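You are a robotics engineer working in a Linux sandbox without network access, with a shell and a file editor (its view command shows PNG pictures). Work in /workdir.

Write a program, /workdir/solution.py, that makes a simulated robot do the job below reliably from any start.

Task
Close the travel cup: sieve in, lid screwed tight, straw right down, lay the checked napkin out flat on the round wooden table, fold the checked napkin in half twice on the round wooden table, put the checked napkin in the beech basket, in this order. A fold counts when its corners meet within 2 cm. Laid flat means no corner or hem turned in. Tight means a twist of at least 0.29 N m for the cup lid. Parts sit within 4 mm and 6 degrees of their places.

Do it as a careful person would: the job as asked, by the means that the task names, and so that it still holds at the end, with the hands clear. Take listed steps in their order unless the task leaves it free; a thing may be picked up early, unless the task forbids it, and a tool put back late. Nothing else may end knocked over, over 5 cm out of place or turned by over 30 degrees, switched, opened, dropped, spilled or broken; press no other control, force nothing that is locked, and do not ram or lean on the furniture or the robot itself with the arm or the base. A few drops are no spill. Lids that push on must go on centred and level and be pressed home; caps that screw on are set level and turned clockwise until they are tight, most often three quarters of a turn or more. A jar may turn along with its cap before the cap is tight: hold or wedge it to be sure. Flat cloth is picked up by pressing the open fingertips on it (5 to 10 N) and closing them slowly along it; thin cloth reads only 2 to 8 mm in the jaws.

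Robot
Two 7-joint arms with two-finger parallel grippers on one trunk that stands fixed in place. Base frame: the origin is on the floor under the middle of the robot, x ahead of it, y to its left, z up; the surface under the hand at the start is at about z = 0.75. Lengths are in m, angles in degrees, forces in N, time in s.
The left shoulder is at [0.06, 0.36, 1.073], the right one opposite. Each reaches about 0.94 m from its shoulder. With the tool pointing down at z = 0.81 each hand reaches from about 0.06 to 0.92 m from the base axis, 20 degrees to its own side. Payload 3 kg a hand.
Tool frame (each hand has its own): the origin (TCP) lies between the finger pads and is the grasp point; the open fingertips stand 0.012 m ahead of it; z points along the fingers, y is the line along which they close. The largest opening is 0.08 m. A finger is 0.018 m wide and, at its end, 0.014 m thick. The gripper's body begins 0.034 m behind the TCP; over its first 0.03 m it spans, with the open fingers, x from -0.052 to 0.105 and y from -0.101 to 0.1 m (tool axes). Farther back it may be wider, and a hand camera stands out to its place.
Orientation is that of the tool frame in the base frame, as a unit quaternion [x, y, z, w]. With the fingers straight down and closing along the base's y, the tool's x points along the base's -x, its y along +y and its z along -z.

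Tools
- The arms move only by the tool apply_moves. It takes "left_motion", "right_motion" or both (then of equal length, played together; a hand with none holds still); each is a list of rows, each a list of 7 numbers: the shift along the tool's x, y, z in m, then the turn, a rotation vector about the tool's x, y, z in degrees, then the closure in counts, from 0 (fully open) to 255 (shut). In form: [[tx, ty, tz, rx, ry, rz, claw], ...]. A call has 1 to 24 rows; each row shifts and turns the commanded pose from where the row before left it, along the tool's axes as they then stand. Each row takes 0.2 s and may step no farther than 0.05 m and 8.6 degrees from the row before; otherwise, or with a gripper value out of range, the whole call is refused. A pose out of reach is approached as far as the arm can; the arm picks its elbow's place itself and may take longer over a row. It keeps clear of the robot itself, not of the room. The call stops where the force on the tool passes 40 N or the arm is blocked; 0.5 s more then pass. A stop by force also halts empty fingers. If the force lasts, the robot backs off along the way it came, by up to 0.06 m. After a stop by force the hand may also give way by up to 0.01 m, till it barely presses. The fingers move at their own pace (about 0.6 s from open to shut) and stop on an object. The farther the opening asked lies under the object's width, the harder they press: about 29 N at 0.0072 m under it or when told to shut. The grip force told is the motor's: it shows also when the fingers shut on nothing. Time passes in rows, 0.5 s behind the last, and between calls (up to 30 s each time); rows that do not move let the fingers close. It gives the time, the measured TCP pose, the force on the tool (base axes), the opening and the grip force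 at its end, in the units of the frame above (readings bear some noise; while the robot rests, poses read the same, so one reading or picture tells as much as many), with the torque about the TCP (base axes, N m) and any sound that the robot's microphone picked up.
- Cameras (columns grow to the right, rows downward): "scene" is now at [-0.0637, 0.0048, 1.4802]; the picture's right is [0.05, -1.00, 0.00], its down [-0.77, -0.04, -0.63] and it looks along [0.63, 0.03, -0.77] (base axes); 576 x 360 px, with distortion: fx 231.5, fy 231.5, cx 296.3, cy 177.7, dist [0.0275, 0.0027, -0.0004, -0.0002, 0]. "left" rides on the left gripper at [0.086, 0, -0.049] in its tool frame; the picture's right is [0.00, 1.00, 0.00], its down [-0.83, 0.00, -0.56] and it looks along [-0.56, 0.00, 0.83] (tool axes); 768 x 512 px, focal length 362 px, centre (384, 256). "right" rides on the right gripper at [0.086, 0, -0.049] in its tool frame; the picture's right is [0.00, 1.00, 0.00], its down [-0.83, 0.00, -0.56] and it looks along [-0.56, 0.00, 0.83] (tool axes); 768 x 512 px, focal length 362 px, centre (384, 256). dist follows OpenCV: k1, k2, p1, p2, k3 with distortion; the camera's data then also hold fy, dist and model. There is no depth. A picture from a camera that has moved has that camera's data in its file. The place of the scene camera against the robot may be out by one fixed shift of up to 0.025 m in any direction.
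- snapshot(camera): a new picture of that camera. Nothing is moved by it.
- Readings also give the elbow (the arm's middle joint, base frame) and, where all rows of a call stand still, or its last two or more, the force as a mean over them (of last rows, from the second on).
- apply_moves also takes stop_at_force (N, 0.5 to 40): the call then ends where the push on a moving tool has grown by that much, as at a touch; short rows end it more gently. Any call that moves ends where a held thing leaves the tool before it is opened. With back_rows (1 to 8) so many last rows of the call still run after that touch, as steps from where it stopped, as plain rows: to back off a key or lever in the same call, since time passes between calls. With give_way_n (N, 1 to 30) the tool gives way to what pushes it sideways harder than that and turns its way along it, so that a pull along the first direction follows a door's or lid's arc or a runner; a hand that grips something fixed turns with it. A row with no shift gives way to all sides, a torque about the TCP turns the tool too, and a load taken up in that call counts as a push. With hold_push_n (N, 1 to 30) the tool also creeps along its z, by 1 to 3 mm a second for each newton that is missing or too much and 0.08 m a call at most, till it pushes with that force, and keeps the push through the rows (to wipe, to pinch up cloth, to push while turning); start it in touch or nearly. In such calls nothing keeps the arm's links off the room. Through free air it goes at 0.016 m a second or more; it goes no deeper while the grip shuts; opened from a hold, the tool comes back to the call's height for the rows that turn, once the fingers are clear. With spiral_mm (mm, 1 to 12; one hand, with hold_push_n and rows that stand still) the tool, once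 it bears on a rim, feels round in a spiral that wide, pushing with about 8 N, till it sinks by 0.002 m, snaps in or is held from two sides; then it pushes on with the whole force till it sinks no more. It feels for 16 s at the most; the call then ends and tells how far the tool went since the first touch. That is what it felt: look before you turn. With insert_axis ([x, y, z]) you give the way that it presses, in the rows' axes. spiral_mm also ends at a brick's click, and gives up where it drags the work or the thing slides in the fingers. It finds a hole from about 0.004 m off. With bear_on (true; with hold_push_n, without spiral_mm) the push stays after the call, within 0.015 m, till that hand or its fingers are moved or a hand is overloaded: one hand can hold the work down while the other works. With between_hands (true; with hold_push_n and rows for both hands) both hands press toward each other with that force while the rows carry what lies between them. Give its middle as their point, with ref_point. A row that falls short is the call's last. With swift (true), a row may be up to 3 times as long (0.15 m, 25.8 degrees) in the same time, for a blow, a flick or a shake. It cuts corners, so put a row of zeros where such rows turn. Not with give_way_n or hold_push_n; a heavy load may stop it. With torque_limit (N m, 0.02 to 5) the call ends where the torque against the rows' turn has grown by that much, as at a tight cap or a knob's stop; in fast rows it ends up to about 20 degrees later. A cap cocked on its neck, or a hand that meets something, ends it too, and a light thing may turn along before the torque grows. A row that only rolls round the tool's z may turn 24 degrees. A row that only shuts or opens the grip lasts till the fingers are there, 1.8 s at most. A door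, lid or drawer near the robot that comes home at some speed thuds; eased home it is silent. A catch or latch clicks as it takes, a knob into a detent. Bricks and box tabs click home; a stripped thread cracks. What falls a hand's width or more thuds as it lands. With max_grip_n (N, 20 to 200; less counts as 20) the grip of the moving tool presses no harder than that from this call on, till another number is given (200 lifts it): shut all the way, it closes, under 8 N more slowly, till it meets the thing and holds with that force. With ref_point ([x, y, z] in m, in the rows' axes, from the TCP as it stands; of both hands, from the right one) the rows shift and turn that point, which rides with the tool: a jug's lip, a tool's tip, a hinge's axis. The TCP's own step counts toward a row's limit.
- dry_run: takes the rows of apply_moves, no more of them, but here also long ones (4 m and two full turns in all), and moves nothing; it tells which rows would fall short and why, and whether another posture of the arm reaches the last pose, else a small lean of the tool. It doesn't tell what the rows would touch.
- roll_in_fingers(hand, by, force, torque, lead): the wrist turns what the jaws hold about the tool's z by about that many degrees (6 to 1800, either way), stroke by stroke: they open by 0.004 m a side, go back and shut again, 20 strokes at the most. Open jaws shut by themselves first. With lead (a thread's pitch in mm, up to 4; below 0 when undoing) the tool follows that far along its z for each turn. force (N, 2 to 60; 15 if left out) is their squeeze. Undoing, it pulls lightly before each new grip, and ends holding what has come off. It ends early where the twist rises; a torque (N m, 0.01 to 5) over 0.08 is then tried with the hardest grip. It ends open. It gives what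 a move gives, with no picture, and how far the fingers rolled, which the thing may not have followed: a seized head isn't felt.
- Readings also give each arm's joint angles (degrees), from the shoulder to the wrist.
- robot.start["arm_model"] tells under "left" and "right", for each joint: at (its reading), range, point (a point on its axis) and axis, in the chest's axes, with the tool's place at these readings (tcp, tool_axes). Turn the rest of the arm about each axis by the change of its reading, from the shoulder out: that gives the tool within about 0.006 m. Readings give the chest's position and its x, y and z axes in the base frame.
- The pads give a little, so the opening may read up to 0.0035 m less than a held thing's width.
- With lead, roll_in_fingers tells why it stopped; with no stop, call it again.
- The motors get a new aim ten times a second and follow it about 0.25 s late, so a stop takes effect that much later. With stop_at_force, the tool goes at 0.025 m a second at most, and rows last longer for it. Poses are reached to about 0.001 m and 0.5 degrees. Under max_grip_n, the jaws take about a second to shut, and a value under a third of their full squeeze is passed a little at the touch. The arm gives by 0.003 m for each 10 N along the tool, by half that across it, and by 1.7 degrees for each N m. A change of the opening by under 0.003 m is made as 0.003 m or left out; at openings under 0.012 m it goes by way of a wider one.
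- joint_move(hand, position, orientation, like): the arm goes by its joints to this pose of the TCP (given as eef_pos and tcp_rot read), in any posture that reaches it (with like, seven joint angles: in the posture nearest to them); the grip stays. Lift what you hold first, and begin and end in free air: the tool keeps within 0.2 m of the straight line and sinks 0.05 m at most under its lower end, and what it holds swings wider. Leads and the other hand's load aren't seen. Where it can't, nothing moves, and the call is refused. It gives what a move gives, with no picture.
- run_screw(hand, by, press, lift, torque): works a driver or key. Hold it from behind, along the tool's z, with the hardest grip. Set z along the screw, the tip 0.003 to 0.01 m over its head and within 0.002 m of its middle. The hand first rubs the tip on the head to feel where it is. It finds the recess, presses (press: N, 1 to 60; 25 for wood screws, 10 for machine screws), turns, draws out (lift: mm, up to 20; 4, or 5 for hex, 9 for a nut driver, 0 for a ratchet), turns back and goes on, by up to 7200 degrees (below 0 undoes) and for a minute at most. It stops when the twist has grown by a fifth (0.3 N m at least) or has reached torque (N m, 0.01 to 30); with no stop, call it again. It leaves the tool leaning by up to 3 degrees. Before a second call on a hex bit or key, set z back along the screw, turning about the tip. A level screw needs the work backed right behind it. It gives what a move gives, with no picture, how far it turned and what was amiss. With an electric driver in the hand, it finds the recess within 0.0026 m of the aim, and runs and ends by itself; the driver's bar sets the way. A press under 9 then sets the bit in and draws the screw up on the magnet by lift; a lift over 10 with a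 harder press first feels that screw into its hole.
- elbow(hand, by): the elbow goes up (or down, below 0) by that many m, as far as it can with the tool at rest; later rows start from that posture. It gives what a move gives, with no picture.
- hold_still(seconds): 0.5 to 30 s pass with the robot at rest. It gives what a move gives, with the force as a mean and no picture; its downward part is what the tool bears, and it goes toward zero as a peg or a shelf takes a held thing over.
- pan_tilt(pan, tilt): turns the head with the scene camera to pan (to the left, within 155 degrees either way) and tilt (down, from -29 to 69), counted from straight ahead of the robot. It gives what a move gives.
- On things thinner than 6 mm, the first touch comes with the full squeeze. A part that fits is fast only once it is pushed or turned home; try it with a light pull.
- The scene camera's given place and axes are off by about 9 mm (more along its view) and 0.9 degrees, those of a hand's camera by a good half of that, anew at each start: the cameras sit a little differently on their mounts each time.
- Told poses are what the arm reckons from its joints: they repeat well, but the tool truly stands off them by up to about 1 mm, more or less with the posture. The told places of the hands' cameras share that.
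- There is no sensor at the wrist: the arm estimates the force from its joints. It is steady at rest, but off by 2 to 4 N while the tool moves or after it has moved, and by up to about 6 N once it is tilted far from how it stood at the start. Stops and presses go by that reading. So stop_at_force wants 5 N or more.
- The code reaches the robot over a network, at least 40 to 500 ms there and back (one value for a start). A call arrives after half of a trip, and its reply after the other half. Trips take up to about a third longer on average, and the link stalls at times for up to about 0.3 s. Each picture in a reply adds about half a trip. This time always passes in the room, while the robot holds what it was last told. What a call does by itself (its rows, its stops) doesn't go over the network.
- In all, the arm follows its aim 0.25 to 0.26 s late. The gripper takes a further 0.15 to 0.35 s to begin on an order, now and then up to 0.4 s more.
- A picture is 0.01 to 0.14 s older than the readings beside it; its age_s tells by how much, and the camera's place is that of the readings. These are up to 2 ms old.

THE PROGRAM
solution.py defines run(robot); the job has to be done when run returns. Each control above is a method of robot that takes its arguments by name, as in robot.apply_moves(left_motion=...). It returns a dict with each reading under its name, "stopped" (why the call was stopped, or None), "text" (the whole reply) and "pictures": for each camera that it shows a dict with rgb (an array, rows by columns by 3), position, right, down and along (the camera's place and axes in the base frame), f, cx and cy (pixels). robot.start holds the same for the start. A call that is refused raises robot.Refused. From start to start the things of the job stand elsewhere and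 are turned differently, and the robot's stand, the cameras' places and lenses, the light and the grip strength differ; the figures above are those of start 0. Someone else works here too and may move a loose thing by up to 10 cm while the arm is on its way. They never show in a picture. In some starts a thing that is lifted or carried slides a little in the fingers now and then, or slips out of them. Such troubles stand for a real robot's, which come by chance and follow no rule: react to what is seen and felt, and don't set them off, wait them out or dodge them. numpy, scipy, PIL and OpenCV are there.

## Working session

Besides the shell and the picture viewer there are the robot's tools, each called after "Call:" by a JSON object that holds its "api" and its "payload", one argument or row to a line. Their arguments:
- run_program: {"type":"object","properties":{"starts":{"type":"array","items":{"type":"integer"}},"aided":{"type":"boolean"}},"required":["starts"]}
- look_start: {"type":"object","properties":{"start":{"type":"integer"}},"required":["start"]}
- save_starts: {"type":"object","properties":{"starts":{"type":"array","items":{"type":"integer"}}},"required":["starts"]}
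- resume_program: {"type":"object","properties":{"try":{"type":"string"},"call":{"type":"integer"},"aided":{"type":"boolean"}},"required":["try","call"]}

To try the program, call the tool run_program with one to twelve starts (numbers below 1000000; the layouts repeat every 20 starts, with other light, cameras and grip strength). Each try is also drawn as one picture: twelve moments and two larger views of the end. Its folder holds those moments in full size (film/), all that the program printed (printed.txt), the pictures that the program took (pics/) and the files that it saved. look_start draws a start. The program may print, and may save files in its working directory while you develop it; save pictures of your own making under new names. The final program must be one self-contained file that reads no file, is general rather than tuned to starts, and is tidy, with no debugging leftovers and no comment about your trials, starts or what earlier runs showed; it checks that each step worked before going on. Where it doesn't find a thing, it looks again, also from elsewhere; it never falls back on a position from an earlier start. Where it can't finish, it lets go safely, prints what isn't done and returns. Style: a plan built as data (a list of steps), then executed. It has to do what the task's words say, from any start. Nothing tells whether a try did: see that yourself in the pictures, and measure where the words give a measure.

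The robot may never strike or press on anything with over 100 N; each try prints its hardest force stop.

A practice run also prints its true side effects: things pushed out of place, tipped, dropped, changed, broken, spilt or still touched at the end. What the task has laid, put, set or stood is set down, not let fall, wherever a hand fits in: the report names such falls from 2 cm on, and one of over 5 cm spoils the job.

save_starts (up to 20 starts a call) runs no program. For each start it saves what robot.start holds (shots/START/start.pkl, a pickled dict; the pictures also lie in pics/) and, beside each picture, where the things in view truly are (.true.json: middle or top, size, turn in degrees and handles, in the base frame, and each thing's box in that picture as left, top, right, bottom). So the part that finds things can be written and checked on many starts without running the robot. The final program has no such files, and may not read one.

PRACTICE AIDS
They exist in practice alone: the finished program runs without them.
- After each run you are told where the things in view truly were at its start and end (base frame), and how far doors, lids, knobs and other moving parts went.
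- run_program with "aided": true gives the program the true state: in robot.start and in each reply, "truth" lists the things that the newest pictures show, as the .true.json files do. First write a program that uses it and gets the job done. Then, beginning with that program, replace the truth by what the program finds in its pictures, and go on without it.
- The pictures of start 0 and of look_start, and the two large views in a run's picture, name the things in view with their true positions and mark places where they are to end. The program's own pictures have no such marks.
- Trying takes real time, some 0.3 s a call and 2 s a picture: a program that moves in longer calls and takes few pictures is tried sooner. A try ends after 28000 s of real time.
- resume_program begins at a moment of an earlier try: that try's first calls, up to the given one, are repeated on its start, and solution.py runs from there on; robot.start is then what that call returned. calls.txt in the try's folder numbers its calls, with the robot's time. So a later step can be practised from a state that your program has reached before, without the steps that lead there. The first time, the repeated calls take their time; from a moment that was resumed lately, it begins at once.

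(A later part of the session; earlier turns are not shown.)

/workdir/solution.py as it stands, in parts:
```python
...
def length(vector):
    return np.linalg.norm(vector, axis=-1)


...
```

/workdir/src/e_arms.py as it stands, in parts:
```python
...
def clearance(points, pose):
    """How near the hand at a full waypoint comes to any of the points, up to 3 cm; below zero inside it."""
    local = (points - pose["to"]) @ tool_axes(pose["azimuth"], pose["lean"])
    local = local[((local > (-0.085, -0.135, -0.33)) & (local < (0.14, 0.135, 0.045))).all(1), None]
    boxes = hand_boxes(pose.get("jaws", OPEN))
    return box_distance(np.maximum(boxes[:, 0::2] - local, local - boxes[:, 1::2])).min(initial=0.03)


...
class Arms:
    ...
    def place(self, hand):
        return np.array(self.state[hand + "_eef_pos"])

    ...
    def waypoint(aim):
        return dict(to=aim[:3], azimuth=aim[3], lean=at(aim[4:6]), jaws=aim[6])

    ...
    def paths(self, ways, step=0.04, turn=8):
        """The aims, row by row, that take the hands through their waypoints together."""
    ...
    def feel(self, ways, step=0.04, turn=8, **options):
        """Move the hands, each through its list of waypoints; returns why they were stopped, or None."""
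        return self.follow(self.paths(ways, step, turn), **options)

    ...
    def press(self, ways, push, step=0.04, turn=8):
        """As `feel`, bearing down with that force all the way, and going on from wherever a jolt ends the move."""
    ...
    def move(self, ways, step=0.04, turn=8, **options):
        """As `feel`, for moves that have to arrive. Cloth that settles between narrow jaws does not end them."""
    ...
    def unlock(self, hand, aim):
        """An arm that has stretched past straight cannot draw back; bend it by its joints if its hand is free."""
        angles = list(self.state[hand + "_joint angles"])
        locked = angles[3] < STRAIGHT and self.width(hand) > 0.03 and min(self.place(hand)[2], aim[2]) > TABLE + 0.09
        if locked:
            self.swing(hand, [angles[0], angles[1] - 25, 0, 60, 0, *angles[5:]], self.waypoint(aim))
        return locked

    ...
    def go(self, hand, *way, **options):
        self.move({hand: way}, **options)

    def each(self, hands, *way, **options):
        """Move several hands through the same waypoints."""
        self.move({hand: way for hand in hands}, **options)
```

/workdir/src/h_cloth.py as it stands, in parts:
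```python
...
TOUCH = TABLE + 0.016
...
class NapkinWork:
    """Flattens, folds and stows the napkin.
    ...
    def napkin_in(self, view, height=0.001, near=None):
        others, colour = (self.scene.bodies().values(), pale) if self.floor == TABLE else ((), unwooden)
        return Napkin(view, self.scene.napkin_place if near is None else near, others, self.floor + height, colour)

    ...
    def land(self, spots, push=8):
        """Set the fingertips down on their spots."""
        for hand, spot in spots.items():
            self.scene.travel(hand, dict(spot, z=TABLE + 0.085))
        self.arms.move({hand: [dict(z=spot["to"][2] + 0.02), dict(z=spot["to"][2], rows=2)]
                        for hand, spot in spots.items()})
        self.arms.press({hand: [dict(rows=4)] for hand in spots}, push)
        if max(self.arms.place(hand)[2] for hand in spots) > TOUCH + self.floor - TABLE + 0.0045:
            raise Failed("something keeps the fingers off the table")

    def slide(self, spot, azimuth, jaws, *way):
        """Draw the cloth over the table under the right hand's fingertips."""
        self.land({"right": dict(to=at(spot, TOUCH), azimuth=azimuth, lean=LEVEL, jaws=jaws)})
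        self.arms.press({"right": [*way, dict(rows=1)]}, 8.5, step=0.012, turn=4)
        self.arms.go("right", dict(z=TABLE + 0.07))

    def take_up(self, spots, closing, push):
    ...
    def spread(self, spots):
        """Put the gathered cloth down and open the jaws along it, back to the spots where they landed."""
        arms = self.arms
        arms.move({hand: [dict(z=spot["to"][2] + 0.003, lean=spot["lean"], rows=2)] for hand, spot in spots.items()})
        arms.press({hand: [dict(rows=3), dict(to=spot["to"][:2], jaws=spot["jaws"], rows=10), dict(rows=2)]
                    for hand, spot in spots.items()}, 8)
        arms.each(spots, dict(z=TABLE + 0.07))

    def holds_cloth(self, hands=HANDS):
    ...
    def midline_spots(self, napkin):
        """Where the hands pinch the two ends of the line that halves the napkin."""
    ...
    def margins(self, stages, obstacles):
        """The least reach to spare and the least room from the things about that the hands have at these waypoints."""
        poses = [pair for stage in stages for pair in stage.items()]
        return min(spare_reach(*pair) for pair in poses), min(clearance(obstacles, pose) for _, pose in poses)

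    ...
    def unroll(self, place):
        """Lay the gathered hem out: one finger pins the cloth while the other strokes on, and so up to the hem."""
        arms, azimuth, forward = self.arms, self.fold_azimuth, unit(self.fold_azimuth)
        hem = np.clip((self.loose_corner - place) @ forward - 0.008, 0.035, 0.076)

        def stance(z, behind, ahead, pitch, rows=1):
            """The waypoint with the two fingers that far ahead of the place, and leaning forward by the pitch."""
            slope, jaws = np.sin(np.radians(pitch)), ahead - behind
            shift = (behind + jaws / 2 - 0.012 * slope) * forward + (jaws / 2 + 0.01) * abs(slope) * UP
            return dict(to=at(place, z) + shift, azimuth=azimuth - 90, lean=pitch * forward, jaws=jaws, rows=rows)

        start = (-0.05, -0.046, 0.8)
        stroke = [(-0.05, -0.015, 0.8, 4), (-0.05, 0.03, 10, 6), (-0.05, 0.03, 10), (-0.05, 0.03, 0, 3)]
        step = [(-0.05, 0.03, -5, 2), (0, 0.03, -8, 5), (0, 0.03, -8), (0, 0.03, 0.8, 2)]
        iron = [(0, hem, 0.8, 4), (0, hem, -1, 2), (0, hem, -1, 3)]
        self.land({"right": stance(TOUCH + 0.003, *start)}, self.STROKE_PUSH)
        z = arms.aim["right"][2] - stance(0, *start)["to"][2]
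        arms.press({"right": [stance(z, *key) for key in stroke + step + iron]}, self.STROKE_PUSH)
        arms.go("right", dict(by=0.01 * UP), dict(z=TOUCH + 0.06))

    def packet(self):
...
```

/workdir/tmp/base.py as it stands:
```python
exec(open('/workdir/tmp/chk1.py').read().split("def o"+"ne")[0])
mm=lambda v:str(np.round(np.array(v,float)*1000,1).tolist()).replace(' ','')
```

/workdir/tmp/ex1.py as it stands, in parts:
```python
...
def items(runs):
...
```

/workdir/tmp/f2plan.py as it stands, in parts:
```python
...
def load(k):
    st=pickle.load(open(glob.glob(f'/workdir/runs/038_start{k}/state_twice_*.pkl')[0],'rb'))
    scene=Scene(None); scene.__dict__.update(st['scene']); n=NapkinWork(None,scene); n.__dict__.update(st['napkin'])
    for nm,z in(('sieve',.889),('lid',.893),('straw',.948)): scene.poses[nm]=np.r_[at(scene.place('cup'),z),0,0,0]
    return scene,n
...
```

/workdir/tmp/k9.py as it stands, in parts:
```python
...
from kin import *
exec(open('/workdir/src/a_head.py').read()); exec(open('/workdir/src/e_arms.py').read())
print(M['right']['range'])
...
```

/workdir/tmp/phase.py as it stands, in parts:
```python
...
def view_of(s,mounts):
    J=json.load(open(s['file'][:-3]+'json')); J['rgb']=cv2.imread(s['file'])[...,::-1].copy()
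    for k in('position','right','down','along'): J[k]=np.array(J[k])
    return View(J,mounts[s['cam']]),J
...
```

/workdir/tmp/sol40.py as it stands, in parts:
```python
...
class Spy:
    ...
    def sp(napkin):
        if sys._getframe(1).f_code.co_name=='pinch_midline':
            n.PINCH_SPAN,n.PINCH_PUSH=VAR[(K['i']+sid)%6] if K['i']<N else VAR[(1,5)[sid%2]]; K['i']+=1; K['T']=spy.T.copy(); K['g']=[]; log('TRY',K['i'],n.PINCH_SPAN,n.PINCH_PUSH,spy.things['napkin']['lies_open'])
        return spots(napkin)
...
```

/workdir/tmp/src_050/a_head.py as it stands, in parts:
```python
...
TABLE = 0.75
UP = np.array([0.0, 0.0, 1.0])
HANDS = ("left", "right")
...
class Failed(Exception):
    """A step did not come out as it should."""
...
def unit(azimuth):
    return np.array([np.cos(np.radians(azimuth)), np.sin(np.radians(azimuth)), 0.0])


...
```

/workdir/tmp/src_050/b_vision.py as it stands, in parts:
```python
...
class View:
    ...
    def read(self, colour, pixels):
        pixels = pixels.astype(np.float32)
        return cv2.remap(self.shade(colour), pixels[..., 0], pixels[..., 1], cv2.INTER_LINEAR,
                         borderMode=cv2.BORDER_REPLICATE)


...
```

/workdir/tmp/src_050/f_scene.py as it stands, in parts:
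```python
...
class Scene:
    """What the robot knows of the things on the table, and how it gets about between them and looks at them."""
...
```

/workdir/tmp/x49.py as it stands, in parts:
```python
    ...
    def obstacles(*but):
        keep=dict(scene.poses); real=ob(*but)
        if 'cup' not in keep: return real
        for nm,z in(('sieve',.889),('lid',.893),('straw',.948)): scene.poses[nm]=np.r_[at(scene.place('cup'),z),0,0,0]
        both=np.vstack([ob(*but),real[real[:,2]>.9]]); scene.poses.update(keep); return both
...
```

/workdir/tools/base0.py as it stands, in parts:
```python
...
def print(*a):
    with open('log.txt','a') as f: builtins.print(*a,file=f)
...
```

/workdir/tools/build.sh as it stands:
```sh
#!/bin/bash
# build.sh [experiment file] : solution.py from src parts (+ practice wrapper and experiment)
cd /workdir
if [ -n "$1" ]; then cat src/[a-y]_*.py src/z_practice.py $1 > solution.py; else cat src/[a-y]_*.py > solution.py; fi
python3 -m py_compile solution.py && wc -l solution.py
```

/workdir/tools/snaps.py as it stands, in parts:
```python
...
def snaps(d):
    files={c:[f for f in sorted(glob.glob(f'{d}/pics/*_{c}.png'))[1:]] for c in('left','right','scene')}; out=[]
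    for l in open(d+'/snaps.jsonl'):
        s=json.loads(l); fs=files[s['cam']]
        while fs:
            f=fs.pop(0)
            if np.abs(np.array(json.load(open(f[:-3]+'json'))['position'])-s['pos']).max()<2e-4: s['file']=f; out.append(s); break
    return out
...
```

```bash
cd /workdir; for d in runs/047_start* runs/050_start*; do n=$(grep -c 'draw_within_reach' $d/log.txt); [ $n -gt 0 ] && echo ${d##*/} $(grep 'land<slide<draw_within\|slide<draw_within' $d/log.txt | grep -o 'r\[[-0-9,]*\]' | tr '\n' ' '); done; echo; for d in runs/047_start* runs/050_start*; do echo -n "${d##*/}: "; grep 'passed its limit' $d/log.txt | awk '{print $3}' | cut -d'<' -f1-3 | sort | uniq -c | tr -s ' \n' ' '; echo; done | grep '[0-9] [a-z]'; cat > tmp/dw.py <<'E'
exec(open('/workdir/tmp/base.py').read())
import types
for d in sorted(glob.glob('/workdir/runs/050_start*')):
    f=sorted(glob.glob(d+'/state_once*'))[0]; st=pickle.load(open(f,'rb')); S=snaps(d)
    s=[s for s in S if s['call']<=st['n']][-1]
    scene=Scene.__new__(Scene); scene.__dict__.update(st['scene']); n=NapkinWork(None,scene); n.__dict__.update(st['napkin'])
    v,J=view_of(s,scene.mounts); n.seen=n.napkin_in(v); spots=n.midline_spots(n.seen); ob=scene.obstacles(); f=unit(n.azimuth)
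    print(d[-3:],[mm(n.margins([{h:dict(sp,to=sp['to']-b*f) for h,sp in spots.items()}],ob)) for b in (0,.01,.02)],mm([clearance(ob,spots[h]) for h in HANDS]))
E
python3 tmp/dw.py
```

```text
047_start300 r[425,-366,767] r[426,-367,764] r[423,-366,764] r[420,-366,818]
047_start302 r[420,-368,767] r[419,-367,764] r[376,-368,764] r[375,-368,822]
047_start303 r[420,-365,766] r[420,-365,764] r[417,-365,764] r[416,-365,820]
047_start304 r[420,-363,767] r[420,-363,763] r[416,-363,763] r[414,-363,820]
047_start312 r[425,-360,766] r[425,-360,764] r[421,-360,764] r[419,-360,819]
047_start315 r[404,-371,766] r[404,-370,763] r[371,-370,763] r[369,-371,819]
050_start401 r[421,-365,765] r[422,-365,764] r[348,-364,764] r[347,-364,819]
050_start405 r[401,-369,766] r[401,-369,764] r[362,-369,763] r[361,-369,820]
050_start406 r[425,-369,765] r[425,-368,764] r[421,-369,764] r[420,-369,820]
050_start410 r[440,-369,766] r[442,-369,766] r[434,-369,764] r[432,-368,764]
050_start411 r[427,-366,766] r[428,-366,763] r[423,-367,763] r[422,-367,820]
050_start413 r[425,-373,766] r[425,-372,764] r[421,-372,764] r[420,-372,820]
050_start414 r[433,-362,765] r[433,-361,763] r[415,-361,764] r[412,-361,820]
050_start415 r[406,-365,767] r[406,-365,764] r[362,-365,764] r[360,-366,818]
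050_start416 r[429,-371,765] r[430,-371,765] r[425,-371,764] r[425,-371,820]
050_start425 r[408,-365,767] r[408,-365,764] r[355,-364,764] r[353,-364,819]

047_start300:  1 land<slide<draw_within_reach 
047_start302:  1 land<slide<draw_within_reach 2 unroll<fold_twice<_run_code 
047_start303:  1 land<slide<draw_within_reach 1 unroll<fold_twice<_run_code 
047_start304:  1 unroll<fold_twice<_run_code 
047_start305:  5 land<take_up<scoop 
047_start308:  2 unroll<fold_twice<_run_code 
047_start310:  1 slide<glide<turn_strip 
050_start405:  1 unroll<fold_twice<_run_code 
050_start406:  2 unroll<fold_twice<_run_code 
050_start410:  1 land<slide<draw_out 1 land<slide<draw_within_reach 1 land<slide<glide 2 land<take_up<scoop 3 move 3 not 1 slide<draw_within_reach<fold_once 1 slide<glide<slide_to_edge 3 slide<glide<turn_strip 8 take_up<scoop<take_corner 
050_start414:  2 unroll<fold_twice<_run_code 
050_start416:  1 land<slide<draw_within_reach 1 unroll<fold_twice<_run_code 
050_start425:  2 unroll<fold_twice<_run_code 
400 ['[42.4,6.5]', '[48.9,8.2]', '[55.3,8.2]'] [6.5,9.1]
401 ['[71.5,-4.6]', '[79.0,-2.2]', '[86.4,-1.3]'] [-4.6,3.4]
405 ['[-20.7,6.2]', '[-14.3,6.3]', '[-7.9,6.3]'] [10.6,6.2]
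406 ['[35.3,0.0]', '[41.8,4.9]', '[48.2,4.9]'] [0.0,4.9]
409 ['[46.2,5.0]', '[53.3,5.0]', '[60.4,5.0]'] [5.0,13.0]
410 ['[113.2,-3.1]', '[103.8,4.8]', '[94.4,4.8]'] [-3.1,4.7]
411 ['[72.6,-0.2]', '[79.4,4.0]', '[86.2,4.1]'] [-0.2,4.0]
413 ['[35.0,2.0]', '[42.2,6.0]', '[49.3,6.1]'] [2.0,6.0]
414 ['[29.7,-10.9]', '[36.3,-2.5]', '[42.8,5.7]'] [-10.9,6.0]
415 ['[-18.1,1.4]', '[-11.0,1.7]', '[-4.0,1.9]'] [1.4,4.8]
416 ['[33.4,-1.7]', '[40.0,5.8]', '[46.4,5.9]'] [-1.7,5.8]
425 ['[-23.1,-0.1]', '[-16.6,0.1]', '[-10.2,0.2]'] [-0.1,5.5]
```

```bash
cd /workdir; python3 - <<'E'
p='src/e_arms.py'; s=open(p).read()
s=s.rstrip('\n')+'''

    def rise(self, hands, z):
        """Raise hands that have been pressing; a jolt as they leave the table does not end the move."""
        if all(self.feel({hand: [dict(z=z)] for hand in hands}) for _ in range(3)):
            raise Failed("the fingers do not come off the table")
'''
open(p,'w').write(s)
p='src/h_cloth.py'; s=open(p).read()
s=s.replace('''        self.arms.move({hand: [dict(z=spot["to"][2] + 0.02), dict(z=spot["to"][2], rows=2)]
                        for hand, spot in spots.items()})
        self.arms.press({hand: [dict(rows=4)] for hand in spots}, push)
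        if max(self.arms.place(hand)[2] for hand in spots) > TOUCH + self.floor - TABLE + 0.0045:
            raise Failed("something keeps the fingers off the table")
''','''        stop = self.arms.feel({hand: [dict(z=spot["to"][2] + 0.02), dict(z=spot["to"][2], rows=2)]
                               for hand, spot in spots.items()})
        self.check_landing(spots, 0.008 if stop else 0.012)
        self.arms.press({hand: [dict(rows=4)] for hand in spots}, push)
        self.check_landing(spots, 0.0045)

    def check_landing(self, hands, slack):
        if max(self.arms.place(hand)[2] for hand in hands) > TOUCH + self.floor - TABLE + slack:
            raise Failed("something keeps the fingers off the table")
''')
s=s.replace('''        stop = self.arms.feel({hand: [dict(z=spot["to"][2] + 0.02), dict(z=spot["to"][2], rows=2)]
                               for hand, spot in spots.items()})
        self.check_landing(spots, 0.008 if stop else 0.012)
''','''        self.arms.feel({hand: [dict(z=spot["to"][2] + 0.02), dict(z=spot["to"][2], rows=2)]
                        for hand, spot in spots.items()})
        self.check_landing(spots, 0.012)
''')
s=s.replace('''        self.arms.go("right", dict(z=TABLE + 0.07))
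''','''        self.arms.rise(["right"], TABLE + 0.07)
''')
s=s.replace('''        arms.each(spots, dict(z=TABLE + 0.07))
''','''        arms.rise(spots, TABLE + 0.07)
''')
s=s.replace('''        arms.go("right", dict(by=0.01 * UP), dict(z=TOUCH + 0.06))
''','''        arms.feel({"right": [dict(by=0.01 * UP)]})
        arms.rise(["right"], TOUCH + 0.06)
''')
open(p,'w').write(s)
E
git diff --no-index tmp/src_050 src | grep '^[+-]' | cut -c1-150; cat tools/smoke.py | head -20
```

```text
"""smoke test: kinematic fake robot with a flat rendered table; napkin state from the calling step"""
import sys,os,pickle,json,traceback,time; sys.path.insert(0,'/workdir/tools')
import numpy as np,cv2
from fake import Fake; from vis import load; from snaps import snaps
from scipy.spatial.transform import Rotation as Rot
os.makedirs('/workdir/tmp/dry',exist_ok=True); os.chdir('/workdir/tmp/dry'); os.system('rm -f log.txt snaps.jsonl')
G={}; exec(compile(open('/workdir/solution.py').read(),'solution.py','exec'),G)
k=int(sys.argv[1]); O=np.r_[G['SHIFT'][k],0]; S=snaps(f'/workdir/runs/032_start{k}')
mount=pickle.load(open('/workdir/tmp/cal021b.pkl','rb'))
real=lambda cam,tag:[load(s['file']) for s in S if s['cam']==cam and s['tag']==tag]
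class F(Fake):
    near={}; rect=None; draped=1e9
    def __init__(s,k):
        super().__init__(k); s.worst=1
    def apply_moves(s,**kw):
        for h in('left','right'):
            if h+'_motion' in kw:
                p=np.array(s.st[h+'_eef_pos']); R=Rot.from_quat(s.st[h+'_tcp_rot'])
                for r in kw[h+'_motion']:
                    p=p+R.apply(r[:3]); R=R*Rot.from_rotvec(r[3:6],degrees=True); f=R.as_matrix()[:,2]; w=p-0.207*f-G['SHOULDER'][h]bash: git: command not found
```

```bash
cd /workdir; diff -r tmp/src_050 src | grep '^[<>]' | cut -c1-140; tools/build.sh; awk 'length>120' solution.py | wc -l; python3 -m pyflakes solution.py 2>&1 | head; cp solution.py tmp/sol_053.py
```

```text
> STRAIGHT = 26  # the angle of an elbow at which its arm reaches farthest
<             aim[4:6] = reaching(hand, aim[:3], aim[3], spare=0.001, lean=at(aim[4:6]))["lean"][:2]
>             aim[4:6] = reaching(hand, aim[:3], aim[3], spare=0.0025, lean=at(aim[4:6]))["lean"][:2]
<         for hand, path in paths.items():
<             if length(self.place(hand) - path[-1][:3]) > 0.012:
<                 raise Failed(f"the {hand} hand fell short of its place")
>         short = [hand for hand, path in paths.items() if length(self.place(hand) - path[-1][:3]) > 0.012]
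>         if any(self.unlock(hand, paths[hand][-1]) for hand in short):
>             self.move({hand: [self.waypoint(paths[hand][-1])] for hand in short})
>         elif short:
>             raise Failed(f"the {short[0]} hand fell short of its place")
> 
>     def unlock(self, hand, aim):
>         """An arm that has stretched past straight cannot draw back; bend it by its joints if its hand is free."""
>         angles = list(self.state[hand + "_joint angles"])
>         locked = angles[3] < STRAIGHT and self.width(hand) > 0.03 and min(self.place(hand)[2], aim[2]) > TABLE + 0.09
>         if locked:
>             self.swing(hand, [angles[0], angles[1] - 25, 0, 60, 0, *angles[5:]], self.waypoint(aim))
>         return locked
>     def rise(self, hands, z):
>         """Raise hands that have been pressing; a jolt as they leave the table does not end the move."""
>         if all(self.feel({hand: [dict(z=z)] for hand in hands}) for _ in range(3)):
>             raise Failed("the fingers do not come off the table")
>     STAGGERS = (-0.026, 0.011)  # a left hand farther ahead than this drags the fold along
<         self.arms.move({hand: [dict(z=spot["to"][2] + 0.02), dict(z=spot["to"][2], rows=2)]
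>         self.arms.feel({hand: [dict(z=spot["to"][2] + 0.02), dict(z=spot["to"][2], rows=2)]
>         self.check_landing(spots, 0.012)
<         if max(self.arms.place(hand)[2] for hand in spots) > TOUCH + self.floor - TABLE + 0.0045:
>         self.check_landing(spots, 0.0045)
> 
>     def check_landing(self, hands, slack):
>         if max(self.arms.place(hand)[2] for hand in hands) > TOUCH + self.floor - TABLE + slack:
<         self.arms.go("right", dict(z=TABLE + 0.07))
>         self.arms.rise(["right"], TABLE + 0.07)
<         arms.each(spots, dict(z=TABLE + 0.07))
>         arms.rise(spots, TABLE + 0.07)
<         arms, (middle, start, half), azimuth = self.arms, self.between_hands(), self.fold_azimuth
>         arms, (middle, yaw, half), azimuth = self.arms, self.between_hands(), self.fold_azimuth
<         arms.move(by_hand(side_by_side(middle + 0.01 * forward, HELD + 0.007, start, half, -6, 6),
<                           side_by_side(middle + self.CARRY * forward, HELD + self.CARRY, start, half, 0, 6),
>         arms.move(by_hand(side_by_side(middle + 0.01 * forward, HELD + 0.007, yaw, half, -6, 6),
>                           side_by_side(middle + self.CARRY * forward, HELD + self.CARRY, yaw, half, 0, 6),
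<         rest = at(self.loose_corner) + self.END_INSET * unit(azimuth + 90) - taut["right"]
<         self.fold_azimuth += np.clip(wrap(heading(rest) - azimuth), -6, 6)
<         flap = (NAPKIN - length(rest) + wrap(gathered["right"], NAPKIN - length(rest), CHECK)) / 2
>         start = taut["right"] - self.END_INSET * unit(azimuth + 90)
>         missing = NAPKIN - length(at(self.loose_corner) - start)
>         flap = 0.25 * missing + 0.75 * wrap(gathered["right"], missing, CHECK)
>         # A corner that curls up seems farther from the camera than the cloth allows.
>         sight = at(self.loose_corner - arms.place("right") - arms.axes("right") @ CAMERA_PLACE)
>         self.loose_corner = self.loose_corner - max(flap - missing, 0) * sight / (sight @ forward)
>         self.fold_azimuth += np.clip(wrap(heading(self.loose_corner - start) - azimuth), -6, 6)
<         return flap + 0.001, np.clip(stagger, -0.026, 0.026) * (abs(longer) > 0.008)
>         return flap + 0.001, np.clip(stagger, *self.STAGGERS) * (abs(longer) > 0.008)
<         arms.go("right", dict(by=0.01 * UP), dict(z=TOUCH + 0.06))
>         arms.feel({"right": [dict(by=0.01 * UP)]})
>         arms.rise(["right"], TOUCH + 0.06)
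<         return np.hypot(max(along, 2 * (sides[1] - 0.0035)), max(across, sides[0] - 0.002)) < 0.024
>         return np.hypot(max(along, sides[1] + sides[3] - 0.007), max(across, sides[0] - 0.002)) < 0.022
2024 solution.py
0
python3.13: No module named pyflakes
```

```bash
cd /workdir; python3 - <<'E'
p='src/e_arms.py'; s=open(p).read()
old=s[s.index('        short = [hand for hand, path in paths.items() if length'):s.index('    def unlock')]
new='''        goals = {hand: path[-1] for hand, path in paths.items()}
        if any(self.unlock(hand, goal) for hand, goal in goals.items() if self.is_short(hand, goal)):
            self.feel({hand: [self.waypoint(goal)] for hand, goal in goals.items()})
        for hand, goal in goals.items():
            if self.is_short(hand, goal):
                raise Failed(f"the {hand} hand fell short of its place")

    def is_short(self, hand, aim):
        return length(self.place(hand) - aim[:3]) > 0.012

'''
s=s.replace(old,new); open(p,'w').write(s)
E
echo "def run(robot): practise(robot,None,lenient=False)" > tmp/x00.py; tools/build.sh tmp/x47.py; timeout 250 python3 tools/smoke.py 0 2>&1 | tail -n 5 | cut -c1-250; tail -n 4 tmp/dry/log.txt | cut -c1-200; grep -c . tmp/dry/log.txt; grep "SAY\|STEP" tmp/dry/log.txt | cut -c1-120 | tail -n 25; tools/build.sh; cp solution.py tmp/sol_053.py
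```

```text
2127 solution.py
NEAR r:follow<carry<fold_once (0.009, '[550,-520,797]')
NEAR r:follow<land<draw_top<even_out (0.0127, '[515,-503,767]')
NEAR r:follow<press<land<draw_top<even_out (0.0127, '[515,-503,767]')
NEAR r:follow<draw_top<even_out (0.0127, '[517,-503,767]')
NEAR r:follow<lay_in_basket<stow (0.0108, '[577,-730,785]')
#130 PIC right vw<look<packet
HEMS [4,3] 0.9
SIDES [161,161,161,161] 25
SAY undone 0 t 241
160
SAY 0
STEP find the things 0
STEP lay the napkin out flat 1
STEP fold the napkin once 5
STEP even out the napkin's first fold 19
STEP fold the napkin twice 30
SAY l [74]
SAY r [73]
SAY d [97,-11]
SAY flap,stag [74,0] psi 0.5
SAY d [75,-13]
STEP even out the napkin's second fold 84
STEP put the napkin in the basket 102
STEP even out the stowed napkin 126
SAY undone 0 t 241
2028 solution.py
```

Call:
{"api": "run_program", "payload": {
  "starts": [1000,1001,1004,1005,1007,1009,1010,1012,1013,1015,1017,1018]
}}

```text
start 1000: the program ran to its end; ended at 562 s after 283 calls; force stops 3, the hardest at 40 N; side effects: none; picture: runs/053_start1000/film.png
truly, at the start (base frame, m): travel cup middle [0.611, -0.141, 0.814], turned -90.0 degrees; pip sieve middle [0.708, -0.143, 0.773], turned -90.0 degrees; drinking straw middle [0.711, -0.056, 0.849], turned -90.0 degrees; cup lid middle [0.611, -0.054, 0.774], turned -90.0 degrees; checked napkin middle [0.548, -0.379, 0.767], its own corners [[0.65, -0.32, 0.752], [0.642, -0.41, 0.751], [0.563, -0.534, 0.751], [0.457, -0.339, 0.752]], 32% lying open; round wooden table top [0.833, -0.381, 0.75], turned -90.0 degrees; beech basket inside top [0.651, -0.656, 0.755], turned -90.0 degrees; cup tray middle [0.656, -0.101, 0.772], turned -90.0 degrees
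truly, at the end (base frame, m): travel cup middle [0.611, -0.141, 0.814], turned -90.0 degrees; drinking straw middle [0.611, -0.141, 0.853], turned -90.0 degrees; cup lid middle [0.611, -0.141, 0.883], turned 6.0 degrees; checked napkin middle [0.639, -0.661, 0.757], its own corners [[0.57, -0.747, 0.756], [0.569, -0.742, 0.761], [0.57, -0.739, 0.763], [0.572, -0.745, 0.756]], 26% lying open; round wooden table top [0.833, -0.381, 0.75], turned -90.0 degrees; beech basket inside top [0.651, -0.656, 0.755], turned -90.0 degrees; beech basket middle [0.651, -0.656, 0.77], turned -90.0 degrees; cup tray middle [0.656, -0.101, 0.772], turned -90.0 degrees
The job is done.

start 1001: the program ran to its end; ended at 587 s after 293 calls; force stops 0; side effects: none; picture: runs/053_start1001/film.png
truly, at the start (base frame, m): travel cup middle [0.661, -0.041, 0.814], turned -90.0 degrees; pip sieve middle [0.758, -0.043, 0.773], turned -90.0 degrees; drinking straw middle [0.761, 0.044, 0.849], turned -90.0 degrees; cup lid middle [0.661, 0.046, 0.774], turned -90.0 degrees; checked napkin middle [0.598, -0.279, 0.767], its own corners [[0.7, -0.22, 0.752], [0.692, -0.31, 0.751], [0.613, -0.434, 0.751], [0.507, -0.239, 0.752]], 32% lying open; round wooden table top [0.883, -0.281, 0.75], turned -90.0 degrees; beech basket inside top [0.701, -0.556, 0.755], turned -90.0 degrees; cup tray middle [0.706, -0.001, 0.772], turned -90.0 degrees
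truly, at the end (base frame, m): travel cup middle [0.66, -0.042, 0.814], turned -91.0 degrees; drinking straw middle [0.659, -0.041, 0.853], turned -91.0 degrees; cup lid middle [0.66, -0.042, 0.883], turned 6.0 degrees; checked napkin middle [0.688, -0.562, 0.757], its own corners [[0.618, -0.648, 0.757], [0.62, -0.645, 0.764], [0.617, -0.638, 0.762], [0.621, -0.646, 0.756]], 26% lying open; round wooden table top [0.883, -0.281, 0.75], turned -90.0 degrees; beech basket inside top [0.701, -0.556, 0.755], turned -90.0 degrees; beech basket middle [0.701, -0.556, 0.77], turned -90.0 degrees; cup tray middle [0.706, -0.001, 0.772], turned -90.0 degrees
The job is done.

start 1004: the program ran to its end; ended at 577 s after 302 calls; force stops 1, the hardest at 40 N; side effects: none; picture: runs/053_start1004/film.png
truly, at the start (base frame, m): travel cup middle [0.611, -0.091, 0.814], turned -90.0 degrees; pip sieve middle [0.708, -0.093, 0.773], turned -90.0 degrees; drinking straw middle [0.711, -0.006, 0.849], turned -90.0 degrees; cup lid middle [0.611, -0.004, 0.774], turned -90.0 degrees; checked napkin middle [0.548, -0.329, 0.767], its own corners [[0.65, -0.27, 0.752], [0.642, -0.36, 0.751], [0.563, -0.484, 0.751], [0.457, -0.289, 0.752]], 32% lying open; round wooden table top [0.833, -0.331, 0.75], turned -90.0 degrees; beech basket inside top [0.651, -0.606, 0.755], turned -90.0 degrees
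truly, at the end (base frame, m): travel cup middle [0.613, -0.081, 0.814], turned -88.0 degrees; drinking straw middle [0.612, -0.08, 0.853], turned -90.0 degrees; cup lid middle [0.613, -0.081, 0.883], turned 8.0 degrees; checked napkin middle [0.64, -0.61, 0.757], its own corners [[0.569, -0.693, 0.756], [0.565, -0.69, 0.757], [0.57, -0.686, 0.758], [0.573, -0.692, 0.756]], 27% lying open; round wooden table top [0.833, -0.331, 0.75], turned -90.0 degrees; beech basket inside top [0.651, -0.606, 0.755], turned -90.0 degrees; beech basket middle [0.651, -0.606, 0.77], turned -90.0 degrees; cup tray middle [0.656, -0.051, 0.772], turned -90.0 degrees
The job is done.

start 1005: the program ran to its end; ended at 628 s after 315 calls; force stops 1, the hardest at 40 N; side effects: none; picture: runs/053_start1005/film.png
truly, at the start (base frame, m): travel cup middle [0.661, -0.191, 0.814], turned -90.0 degrees; pip sieve middle [0.758, -0.193, 0.773], turned -90.0 degrees; drinking straw middle [0.761, -0.106, 0.849], turned -90.0 degrees; cup lid middle [0.661, -0.104, 0.774], turned -90.0 degrees; checked napkin middle [0.598, -0.429, 0.767], its own corners [[0.7, -0.37, 0.752], [0.692, -0.46, 0.751], [0.613, -0.584, 0.751], [0.507, -0.389, 0.752]], 32% lying open; round wooden table top [0.883, -0.431, 0.75], turned -90.0 degrees; beech basket inside top [0.701, -0.706, 0.755], turned -90.0 degrees; cup tray middle [0.706, -0.151, 0.772], turned -90.0 degrees
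truly, at the end (base frame, m): travel cup middle [0.662, -0.191, 0.814], turned -92.0 degrees; drinking straw middle [0.661, -0.191, 0.853], turned -90.0 degrees; cup lid middle [0.662, -0.191, 0.883], turned -2.0 degrees; checked napkin middle [0.691, -0.719, 0.757], its own corners [[0.61, -0.798, 0.757], [0.622, -0.797, 0.759], [0.621, -0.788, 0.759], [0.607, -0.801, 0.756]], 27% lying open; round wooden table top [0.883, -0.431, 0.75], turned -90.0 degrees; beech basket inside top [0.701, -0.706, 0.755], turned -90.0 degrees; beech basket middle [0.701, -0.706, 0.77], turned -90.0 degrees; cup tray middle [0.706, -0.151, 0.772], turned -90.0 degrees
The job is done.

start 1007: the program ran to its end; ended at 580 s after 296 calls; force stops 0; side effects: none; picture: runs/053_start1007/film.png
truly, at the start (base frame, m): travel cup middle [0.661, -0.041, 0.814], turned -90.0 degrees; pip sieve middle [0.758, -0.043, 0.773], turned -90.0 degrees; drinking straw middle [0.761, 0.044, 0.849], turned -90.0 degrees; cup lid middle [0.661, 0.046, 0.774], turned -90.0 degrees; checked napkin middle [0.598, -0.279, 0.767], its own corners [[0.7, -0.22, 0.752], [0.692, -0.31, 0.751], [0.613, -0.434, 0.751], [0.507, -0.239, 0.752]], 32% lying open; round wooden table top [0.883, -0.281, 0.75], turned -90.0 degrees; beech basket inside top [0.701, -0.556, 0.755], turned -90.0 degrees; cup tray middle [0.706, -0.001, 0.772], turned -90.0 degrees
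truly, at the end (base frame, m): travel cup middle [0.669, -0.045, 0.814], turned -90.0 degrees; drinking straw middle [0.668, -0.045, 0.853], turned -91.0 degrees; cup lid middle [0.669, -0.045, 0.883], turned 3.0 degrees; checked napkin middle [0.691, -0.561, 0.757], its own corners [[0.618, -0.643, 0.757], [0.615, -0.635, 0.767], [0.619, -0.634, 0.768], [0.62, -0.642, 0.756]], 26% lying open; round wooden table top [0.883, -0.281, 0.75], turned -90.0 degrees; beech basket inside top [0.701, -0.556, 0.755], turned -90.0 degrees; beech basket middle [0.701, -0.556, 0.77], turned -90.0 degrees; cup tray middle [0.706, -0.001, 0.772], turned -90.0 degrees
The job is done.

start 1009: the program ran to its end; ended at 468 s after 240 calls; force stops 0; side effects: none; picture: runs/053_start1009/film.png
truly, at the start (base frame, m): travel cup middle [0.661, -0.091, 0.814], turned -90.0 degrees; pip sieve middle [0.758, -0.093, 0.773], turned -90.0 degrees; drinking straw middle [0.761, -0.006, 0.849], turned -90.0 degrees; cup lid middle [0.661, -0.004, 0.774], turned -90.0 degrees; checked napkin middle [0.598, -0.329, 0.767], its own corners [[0.7, -0.27, 0.752], [0.692, -0.36, 0.751], [0.613, -0.484, 0.751], [0.507, -0.289, 0.752]], 32% lying open; round wooden table top [0.883, -0.331, 0.75], turned -90.0 degrees; beech basket inside top [0.701, -0.606, 0.755], turned -90.0 degrees; cup tray middle [0.706, -0.051, 0.772], turned -90.0 degrees
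truly, at the end (base frame, m): travel cup middle [0.664, -0.093, 0.814], turned -91.0 degrees; drinking straw middle [0.663, -0.093, 0.853], turned -90.0 degrees; cup lid middle [0.664, -0.093, 0.883], turned 7.0 degrees; checked napkin middle [0.577, -0.323, 0.755], its own corners [[0.651, -0.413, 0.751], [0.585, -0.406, 0.758], [0.566, -0.387, 0.763], [0.635, -0.387, 0.751]], 25% lying open; round wooden table top [0.883, -0.331, 0.75], turned -90.0 degrees; beech basket inside top [0.701, -0.606, 0.755], turned -90.0 degrees; cup tray middle [0.706, -0.051, 0.772], turned -90.0 degrees; beech basket middle [0.701, -0.606, 0.77], turned -90.0 degrees
Could not fold the napkin twice: the left hand fell short of its place
Could not even out the napkin's first fold: it does not look right
Could not even out the napkin's first fold: it does not look right
Not done: even out the napkin's first fold; fold the napkin twice; even out the napkin's second fold; put the napkin in the basket; even out the stowed napkin

start 1010: the program ran to its end; ended at 659 s after 318 calls; force stops 1, the hardest at 40 N; side effects: none; picture: runs/053_start1010/film.png
truly, at the start (base frame, m): travel cup middle [0.511, -0.041, 0.814], turned -90.0 degrees; pip sieve middle [0.608, -0.043, 0.773], turned -90.0 degrees; drinking straw middle [0.611, 0.044, 0.849], turned -90.0 degrees; cup lid middle [0.511, 0.046, 0.774], turned -90.0 degrees; checked napkin middle [0.448, -0.279, 0.767], its own corners [[0.55, -0.22, 0.752], [0.542, -0.31, 0.751], [0.463, -0.434, 0.751], [0.357, -0.239, 0.752]], 32% lying open; round wooden table top [0.733, -0.281, 0.75], turned -90.0 degrees; beech basket inside top [0.551, -0.556, 0.755], turned -90.0 degrees; cup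 tray middle [0.556, -0.001, 0.772], turned -90.0 degrees
truly, at the end (base frame, m): travel cup middle [0.513, -0.042, 0.814], turned -92.0 degrees; drinking straw middle [0.513, -0.043, 0.853], turned -90.0 degrees; cup lid middle [0.513, -0.042, 0.883], turned 1.0 degrees; checked napkin middle [0.537, -0.554, 0.758], its own corners [[0.471, -0.641, 0.757], [0.47, -0.64, 0.757], [0.47, -0.637, 0.758], [0.472, -0.64, 0.756]], 26% lying open; round wooden table top [0.733, -0.281, 0.75], turned -90.0 degrees; beech basket inside top [0.551, -0.556, 0.755], turned -90.0 degrees; beech basket middle [0.551, -0.556, 0.77], turned -90.0 degrees; cup tray middle [0.556, -0.001, 0.772], turned -90.0 degrees
The job is done.

start 1012: the program ran to its end; ended at 650 s after 279 calls; force stops 0; side effects: none; picture: runs/053_start1012/film.png
truly, at the start (base frame, m): travel cup middle [0.661, -0.091, 0.814], turned -90.0 degrees; pip sieve middle [0.758, -0.093, 0.773], turned -90.0 degrees; drinking straw middle [0.761, -0.006, 0.849], turned -90.0 degrees; cup lid middle [0.661, -0.004, 0.774], turned -90.0 degrees; checked napkin middle [0.598, -0.329, 0.767], its own corners [[0.7, -0.27, 0.752], [0.692, -0.36, 0.751], [0.613, -0.484, 0.751], [0.507, -0.289, 0.752]], 32% lying open; round wooden table top [0.883, -0.331, 0.75], turned -90.0 degrees; beech basket inside top [0.701, -0.606, 0.755], turned -90.0 degrees
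truly, at the end (base frame, m): travel cup middle [0.663, -0.091, 0.814], turned -90.0 degrees; drinking straw middle [0.663, -0.091, 0.853], turned -90.0 degrees; cup lid middle [0.663, -0.091, 0.883], turned 7.0 degrees; checked napkin middle [0.691, -0.615, 0.757], its own corners [[0.62, -0.7, 0.756], [0.616, -0.694, 0.757], [0.619, -0.689, 0.758], [0.623, -0.697, 0.756]], 27% lying open; round wooden table top [0.883, -0.331, 0.75], turned -90.0 degrees; beech basket inside top [0.701, -0.606, 0.755], turned -90.0 degrees; beech basket middle [0.701, -0.606, 0.77], turned -90.0 degrees; cup tray middle [0.706, -0.051, 0.772], turned -90.0 degrees
The job is done.

start 1013: the program ran to its end; ended at 687 s after 290 calls; force stops 0; side effects: none; picture: runs/053_start1013/film.png
truly, at the start (base frame, m): travel cup middle [0.661, -0.091, 0.814], turned -90.0 degrees; pip sieve middle [0.758, -0.093, 0.773], turned -90.0 degrees; drinking straw middle [0.761, -0.006, 0.849], turned -90.0 degrees; cup lid middle [0.661, -0.004, 0.774], turned -90.0 degrees; checked napkin middle [0.598, -0.329, 0.767], its own corners [[0.7, -0.27, 0.752], [0.692, -0.36, 0.751], [0.613, -0.484, 0.751], [0.507, -0.289, 0.752]], 32% lying open; round wooden table top [0.883, -0.331, 0.75], turned -90.0 degrees; beech basket inside top [0.701, -0.606, 0.755], turned -90.0 degrees; cup tray middle [0.706, -0.051, 0.772], turned -90.0 degrees
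truly, at the end (base frame, m): travel cup middle [0.625, -0.071, 0.814], turned -87.0 degrees; drinking straw middle [0.625, -0.071, 0.853], turned -89.0 degrees; cup lid middle [0.625, -0.071, 0.883], turned 14.0 degrees; checked napkin middle [0.69, -0.614, 0.757], its own corners [[0.619, -0.698, 0.756], [0.617, -0.69, 0.757], [0.62, -0.687, 0.758], [0.623, -0.697, 0.756]], 26% lying open; round wooden table top [0.883, -0.331, 0.75], turned -90.0 degrees; beech basket inside top [0.701, -0.606, 0.755], turned -90.0 degrees; beech basket middle [0.701, -0.606, 0.77], turned -90.0 degrees; cup tray middle [0.696, -0.051, 0.772], turned -91.0 degrees
Could not set the lid on: the lid has moved
The job is done.

start 1015: the program ran to its end; ended at 580 s after 293 calls; force stops 0; side effects: none; picture: runs/053_start1015/film.png
truly, at the start (base frame, m): travel cup middle [0.711, -0.141, 0.814], turned -90.0 degrees; pip sieve middle [0.808, -0.143, 0.773], turned -90.0 degrees; drinking straw middle [0.811, -0.056, 0.849], turned -90.0 degrees; cup lid middle [0.711, -0.054, 0.774], turned -90.0 degrees; checked napkin middle [0.648, -0.379, 0.767], its own corners [[0.75, -0.32, 0.752], [0.742, -0.41, 0.751], [0.663, -0.534, 0.751], [0.557, -0.339, 0.752]], 32% lying open; round wooden table top [0.933, -0.381, 0.75], turned -90.0 degrees; beech basket inside top [0.751, -0.656, 0.755], turned -90.0 degrees
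truly, at the end (base frame, m): travel cup middle [0.714, -0.154, 0.814], turned -101.0 degrees; drinking straw middle [0.714, -0.154, 0.853], turned -89.0 degrees; cup lid middle [0.714, -0.154, 0.883], turned 1.0 degrees; checked napkin middle [0.745, -0.665, 0.757], its own corners [[0.663, -0.74, 0.756], [0.667, -0.736, 0.76], [0.674, -0.731, 0.765], [0.664, -0.737, 0.756]], 26% lying open; round wooden table top [0.933, -0.381, 0.75], turned -90.0 degrees; beech basket inside top [0.751, -0.656, 0.755], turned -90.0 degrees; beech basket middle [0.751, -0.656, 0.77], turned -90.0 degrees; cup tray middle [0.756, -0.101, 0.772], turned -90.0 degrees
The job is done.

start 1017: the program ran to its end; ended at 614 s after 294 calls; force stops 0; side effects: none; picture: runs/053_start1017/film.png
truly, at the start (base frame, m): travel cup middle [0.661, -0.091, 0.814], turned -90.0 degrees; pip sieve middle [0.758, -0.093, 0.773], turned -90.0 degrees; drinking straw middle [0.761, -0.006, 0.849], turned -90.0 degrees; cup lid middle [0.661, -0.004, 0.774], turned -90.0 degrees; checked napkin middle [0.598, -0.329, 0.767], its own corners [[0.7, -0.27, 0.752], [0.692, -0.36, 0.751], [0.613, -0.484, 0.751], [0.507, -0.289, 0.752]], 32% lying open; round wooden table top [0.883, -0.331, 0.75], turned -90.0 degrees; beech basket inside top [0.701, -0.606, 0.755], turned -90.0 degrees; cup tray middle [0.706, -0.051, 0.772], turned -90.0 degrees; blue striped towel middle [0.455, 0.349, 0.619], its own corners [[0.345, 0.4, 0.601], [0.378, 0.284, 0.601], [0.54, 0.35, 0.638], [0.569, 0.406, 0.603]], 25% lying open
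truly, at the end (base frame, m): travel cup middle [0.662, -0.092, 0.814], turned -90.0 degrees; drinking straw middle [0.661, -0.091, 0.853], turned -90.0 degrees; cup lid middle [0.662, -0.092, 0.883], turned 8.0 degrees; checked napkin middle [0.69, -0.612, 0.757], its own corners [[0.619, -0.696, 0.756], [0.618, -0.691, 0.757], [0.621, -0.688, 0.759], [0.622, -0.696, 0.756]], 26% lying open; round wooden table top [0.883, -0.331, 0.75], turned -90.0 degrees; beech basket inside top [0.701, -0.606, 0.755], turned -90.0 degrees; beech basket middle [0.701, -0.606, 0.77], turned -90.0 degrees; cup tray middle [0.706, -0.051, 0.772], turned -90.0 degrees
Could not put the sieve in: a move was stopped: stopped in row 5 (right hand): the held thing left the tool
The job is done.

start 1018: the program ran to its end; ended at 280 s after 155 calls; force stops 0; side effects: none; picture: runs/053_start1018/film.png
truly, at the start (base frame, m): travel cup middle [0.661, -0.091, 0.814], turned -90.0 degrees; pip sieve middle [0.758, -0.093, 0.773], turned -90.0 degrees; drinking straw middle [0.761, -0.006, 0.849], turned -90.0 degrees; cup lid middle [0.661, -0.004, 0.774], turned -90.0 degrees; checked napkin middle [0.598, -0.329, 0.767], its own corners [[0.7, -0.27, 0.752], [0.692, -0.36, 0.751], [0.613, -0.484, 0.751], [0.507, -0.289, 0.752]], 32% lying open; round wooden table top [0.883, -0.331, 0.75], turned -90.0 degrees; beech basket inside top [0.701, -0.606, 0.755], turned -90.0 degrees; cup tray middle [0.706, -0.051, 0.772], turned -90.0 degrees
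truly, at the end (base frame, m): travel cup middle [0.661, -0.091, 0.814], turned -90.0 degrees; pip sieve middle [0.661, -0.091, 0.869], turned -85.0 degrees; drinking straw middle [0.761, -0.006, 0.849], turned -90.0 degrees; cup lid middle [0.661, -0.004, 0.774], turned -90.0 degrees; checked napkin middle [0.598, -0.329, 0.767], its own corners [[0.7, -0.27, 0.752], [0.692, -0.36, 0.751], [0.613, -0.484, 0.751], [0.507, -0.289, 0.752]], 32% lying open; round wooden table top [0.883, -0.331, 0.75], turned -90.0 degrees; beech basket inside top [0.701, -0.606, 0.755], turned -90.0 degrees; cup tray middle [0.706, -0.051, 0.772], turned -90.0 degrees
Could not put the sieve in: the sieve does not go onto the cup
Could not put the sieve in: it does not look right
Could not put the sieve in: it does not look right
Could not put the sieve in: it does not look right
Could not put the sieve in: it does not look right
Could not put the sieve in: it does not look right
Not done: put the sieve in; set the lid on; screw the lid tight; put the straw right down; lay the napkin out flat; fold the napkin once; even out the napkin's first fold; fold the napkin twice; even out the napkin's second fold; put the napkin in the basket; even out the stowed napkin
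```

```bash
cd /workdir; for d in runs/053_start*; do echo "== ${d##*/}: $(cat $d/printed.txt | tr '\n' '|' | cut -c1-700)"; done; ls runs/053_start1000
```

```text
== 053_start1000: The job is done.|
== 053_start1001: The job is done.|
== 053_start1004: The job is done.|
== 053_start1005: The job is done.|
== 053_start1007: The job is done.|
== 053_start1009: Could not fold the napkin twice: the left hand fell short of its place|Could not even out the napkin's first fold: it does not look right|Could not even out the napkin's first fold: it does not look right|Not done: even out the napkin's first fold; fold the napkin twice; even out the napkin's second fold; put the napkin in the basket; even out the stowed napkin|
== 053_start1010: The job is done.|
== 053_start1012: The job is done.|
== 053_start1013: Could not set the lid on: the lid has moved|The job is done.|
== 053_start1015: The job is done.|
== 053_start1017: Could not put the sieve in: a move was stopped: stopped in row 5 (right hand): the held thing left the tool|The job is done.|
== 053_start1018: Could not put the sieve in: the sieve does not go onto the cup|Could not put the sieve in: it does not look right|Could not put the sieve in: it does not look right|Could not put the sieve in: it does not look right|Could not put the sieve in: it does not look right|Could not put the sieve in: it does not look right|Not done: put the sieve in; set the lid on; screw the lid tight; put the straw right down; lay the napkin out flat; fold the napkin once; even out the napkin's first fold; fold the napkin twice; even out the napkin's second fold; put the napkin in the basket; even out the stowed napkin|
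calls.txt
film
film.png
pics
printed.txt
solution.py
```

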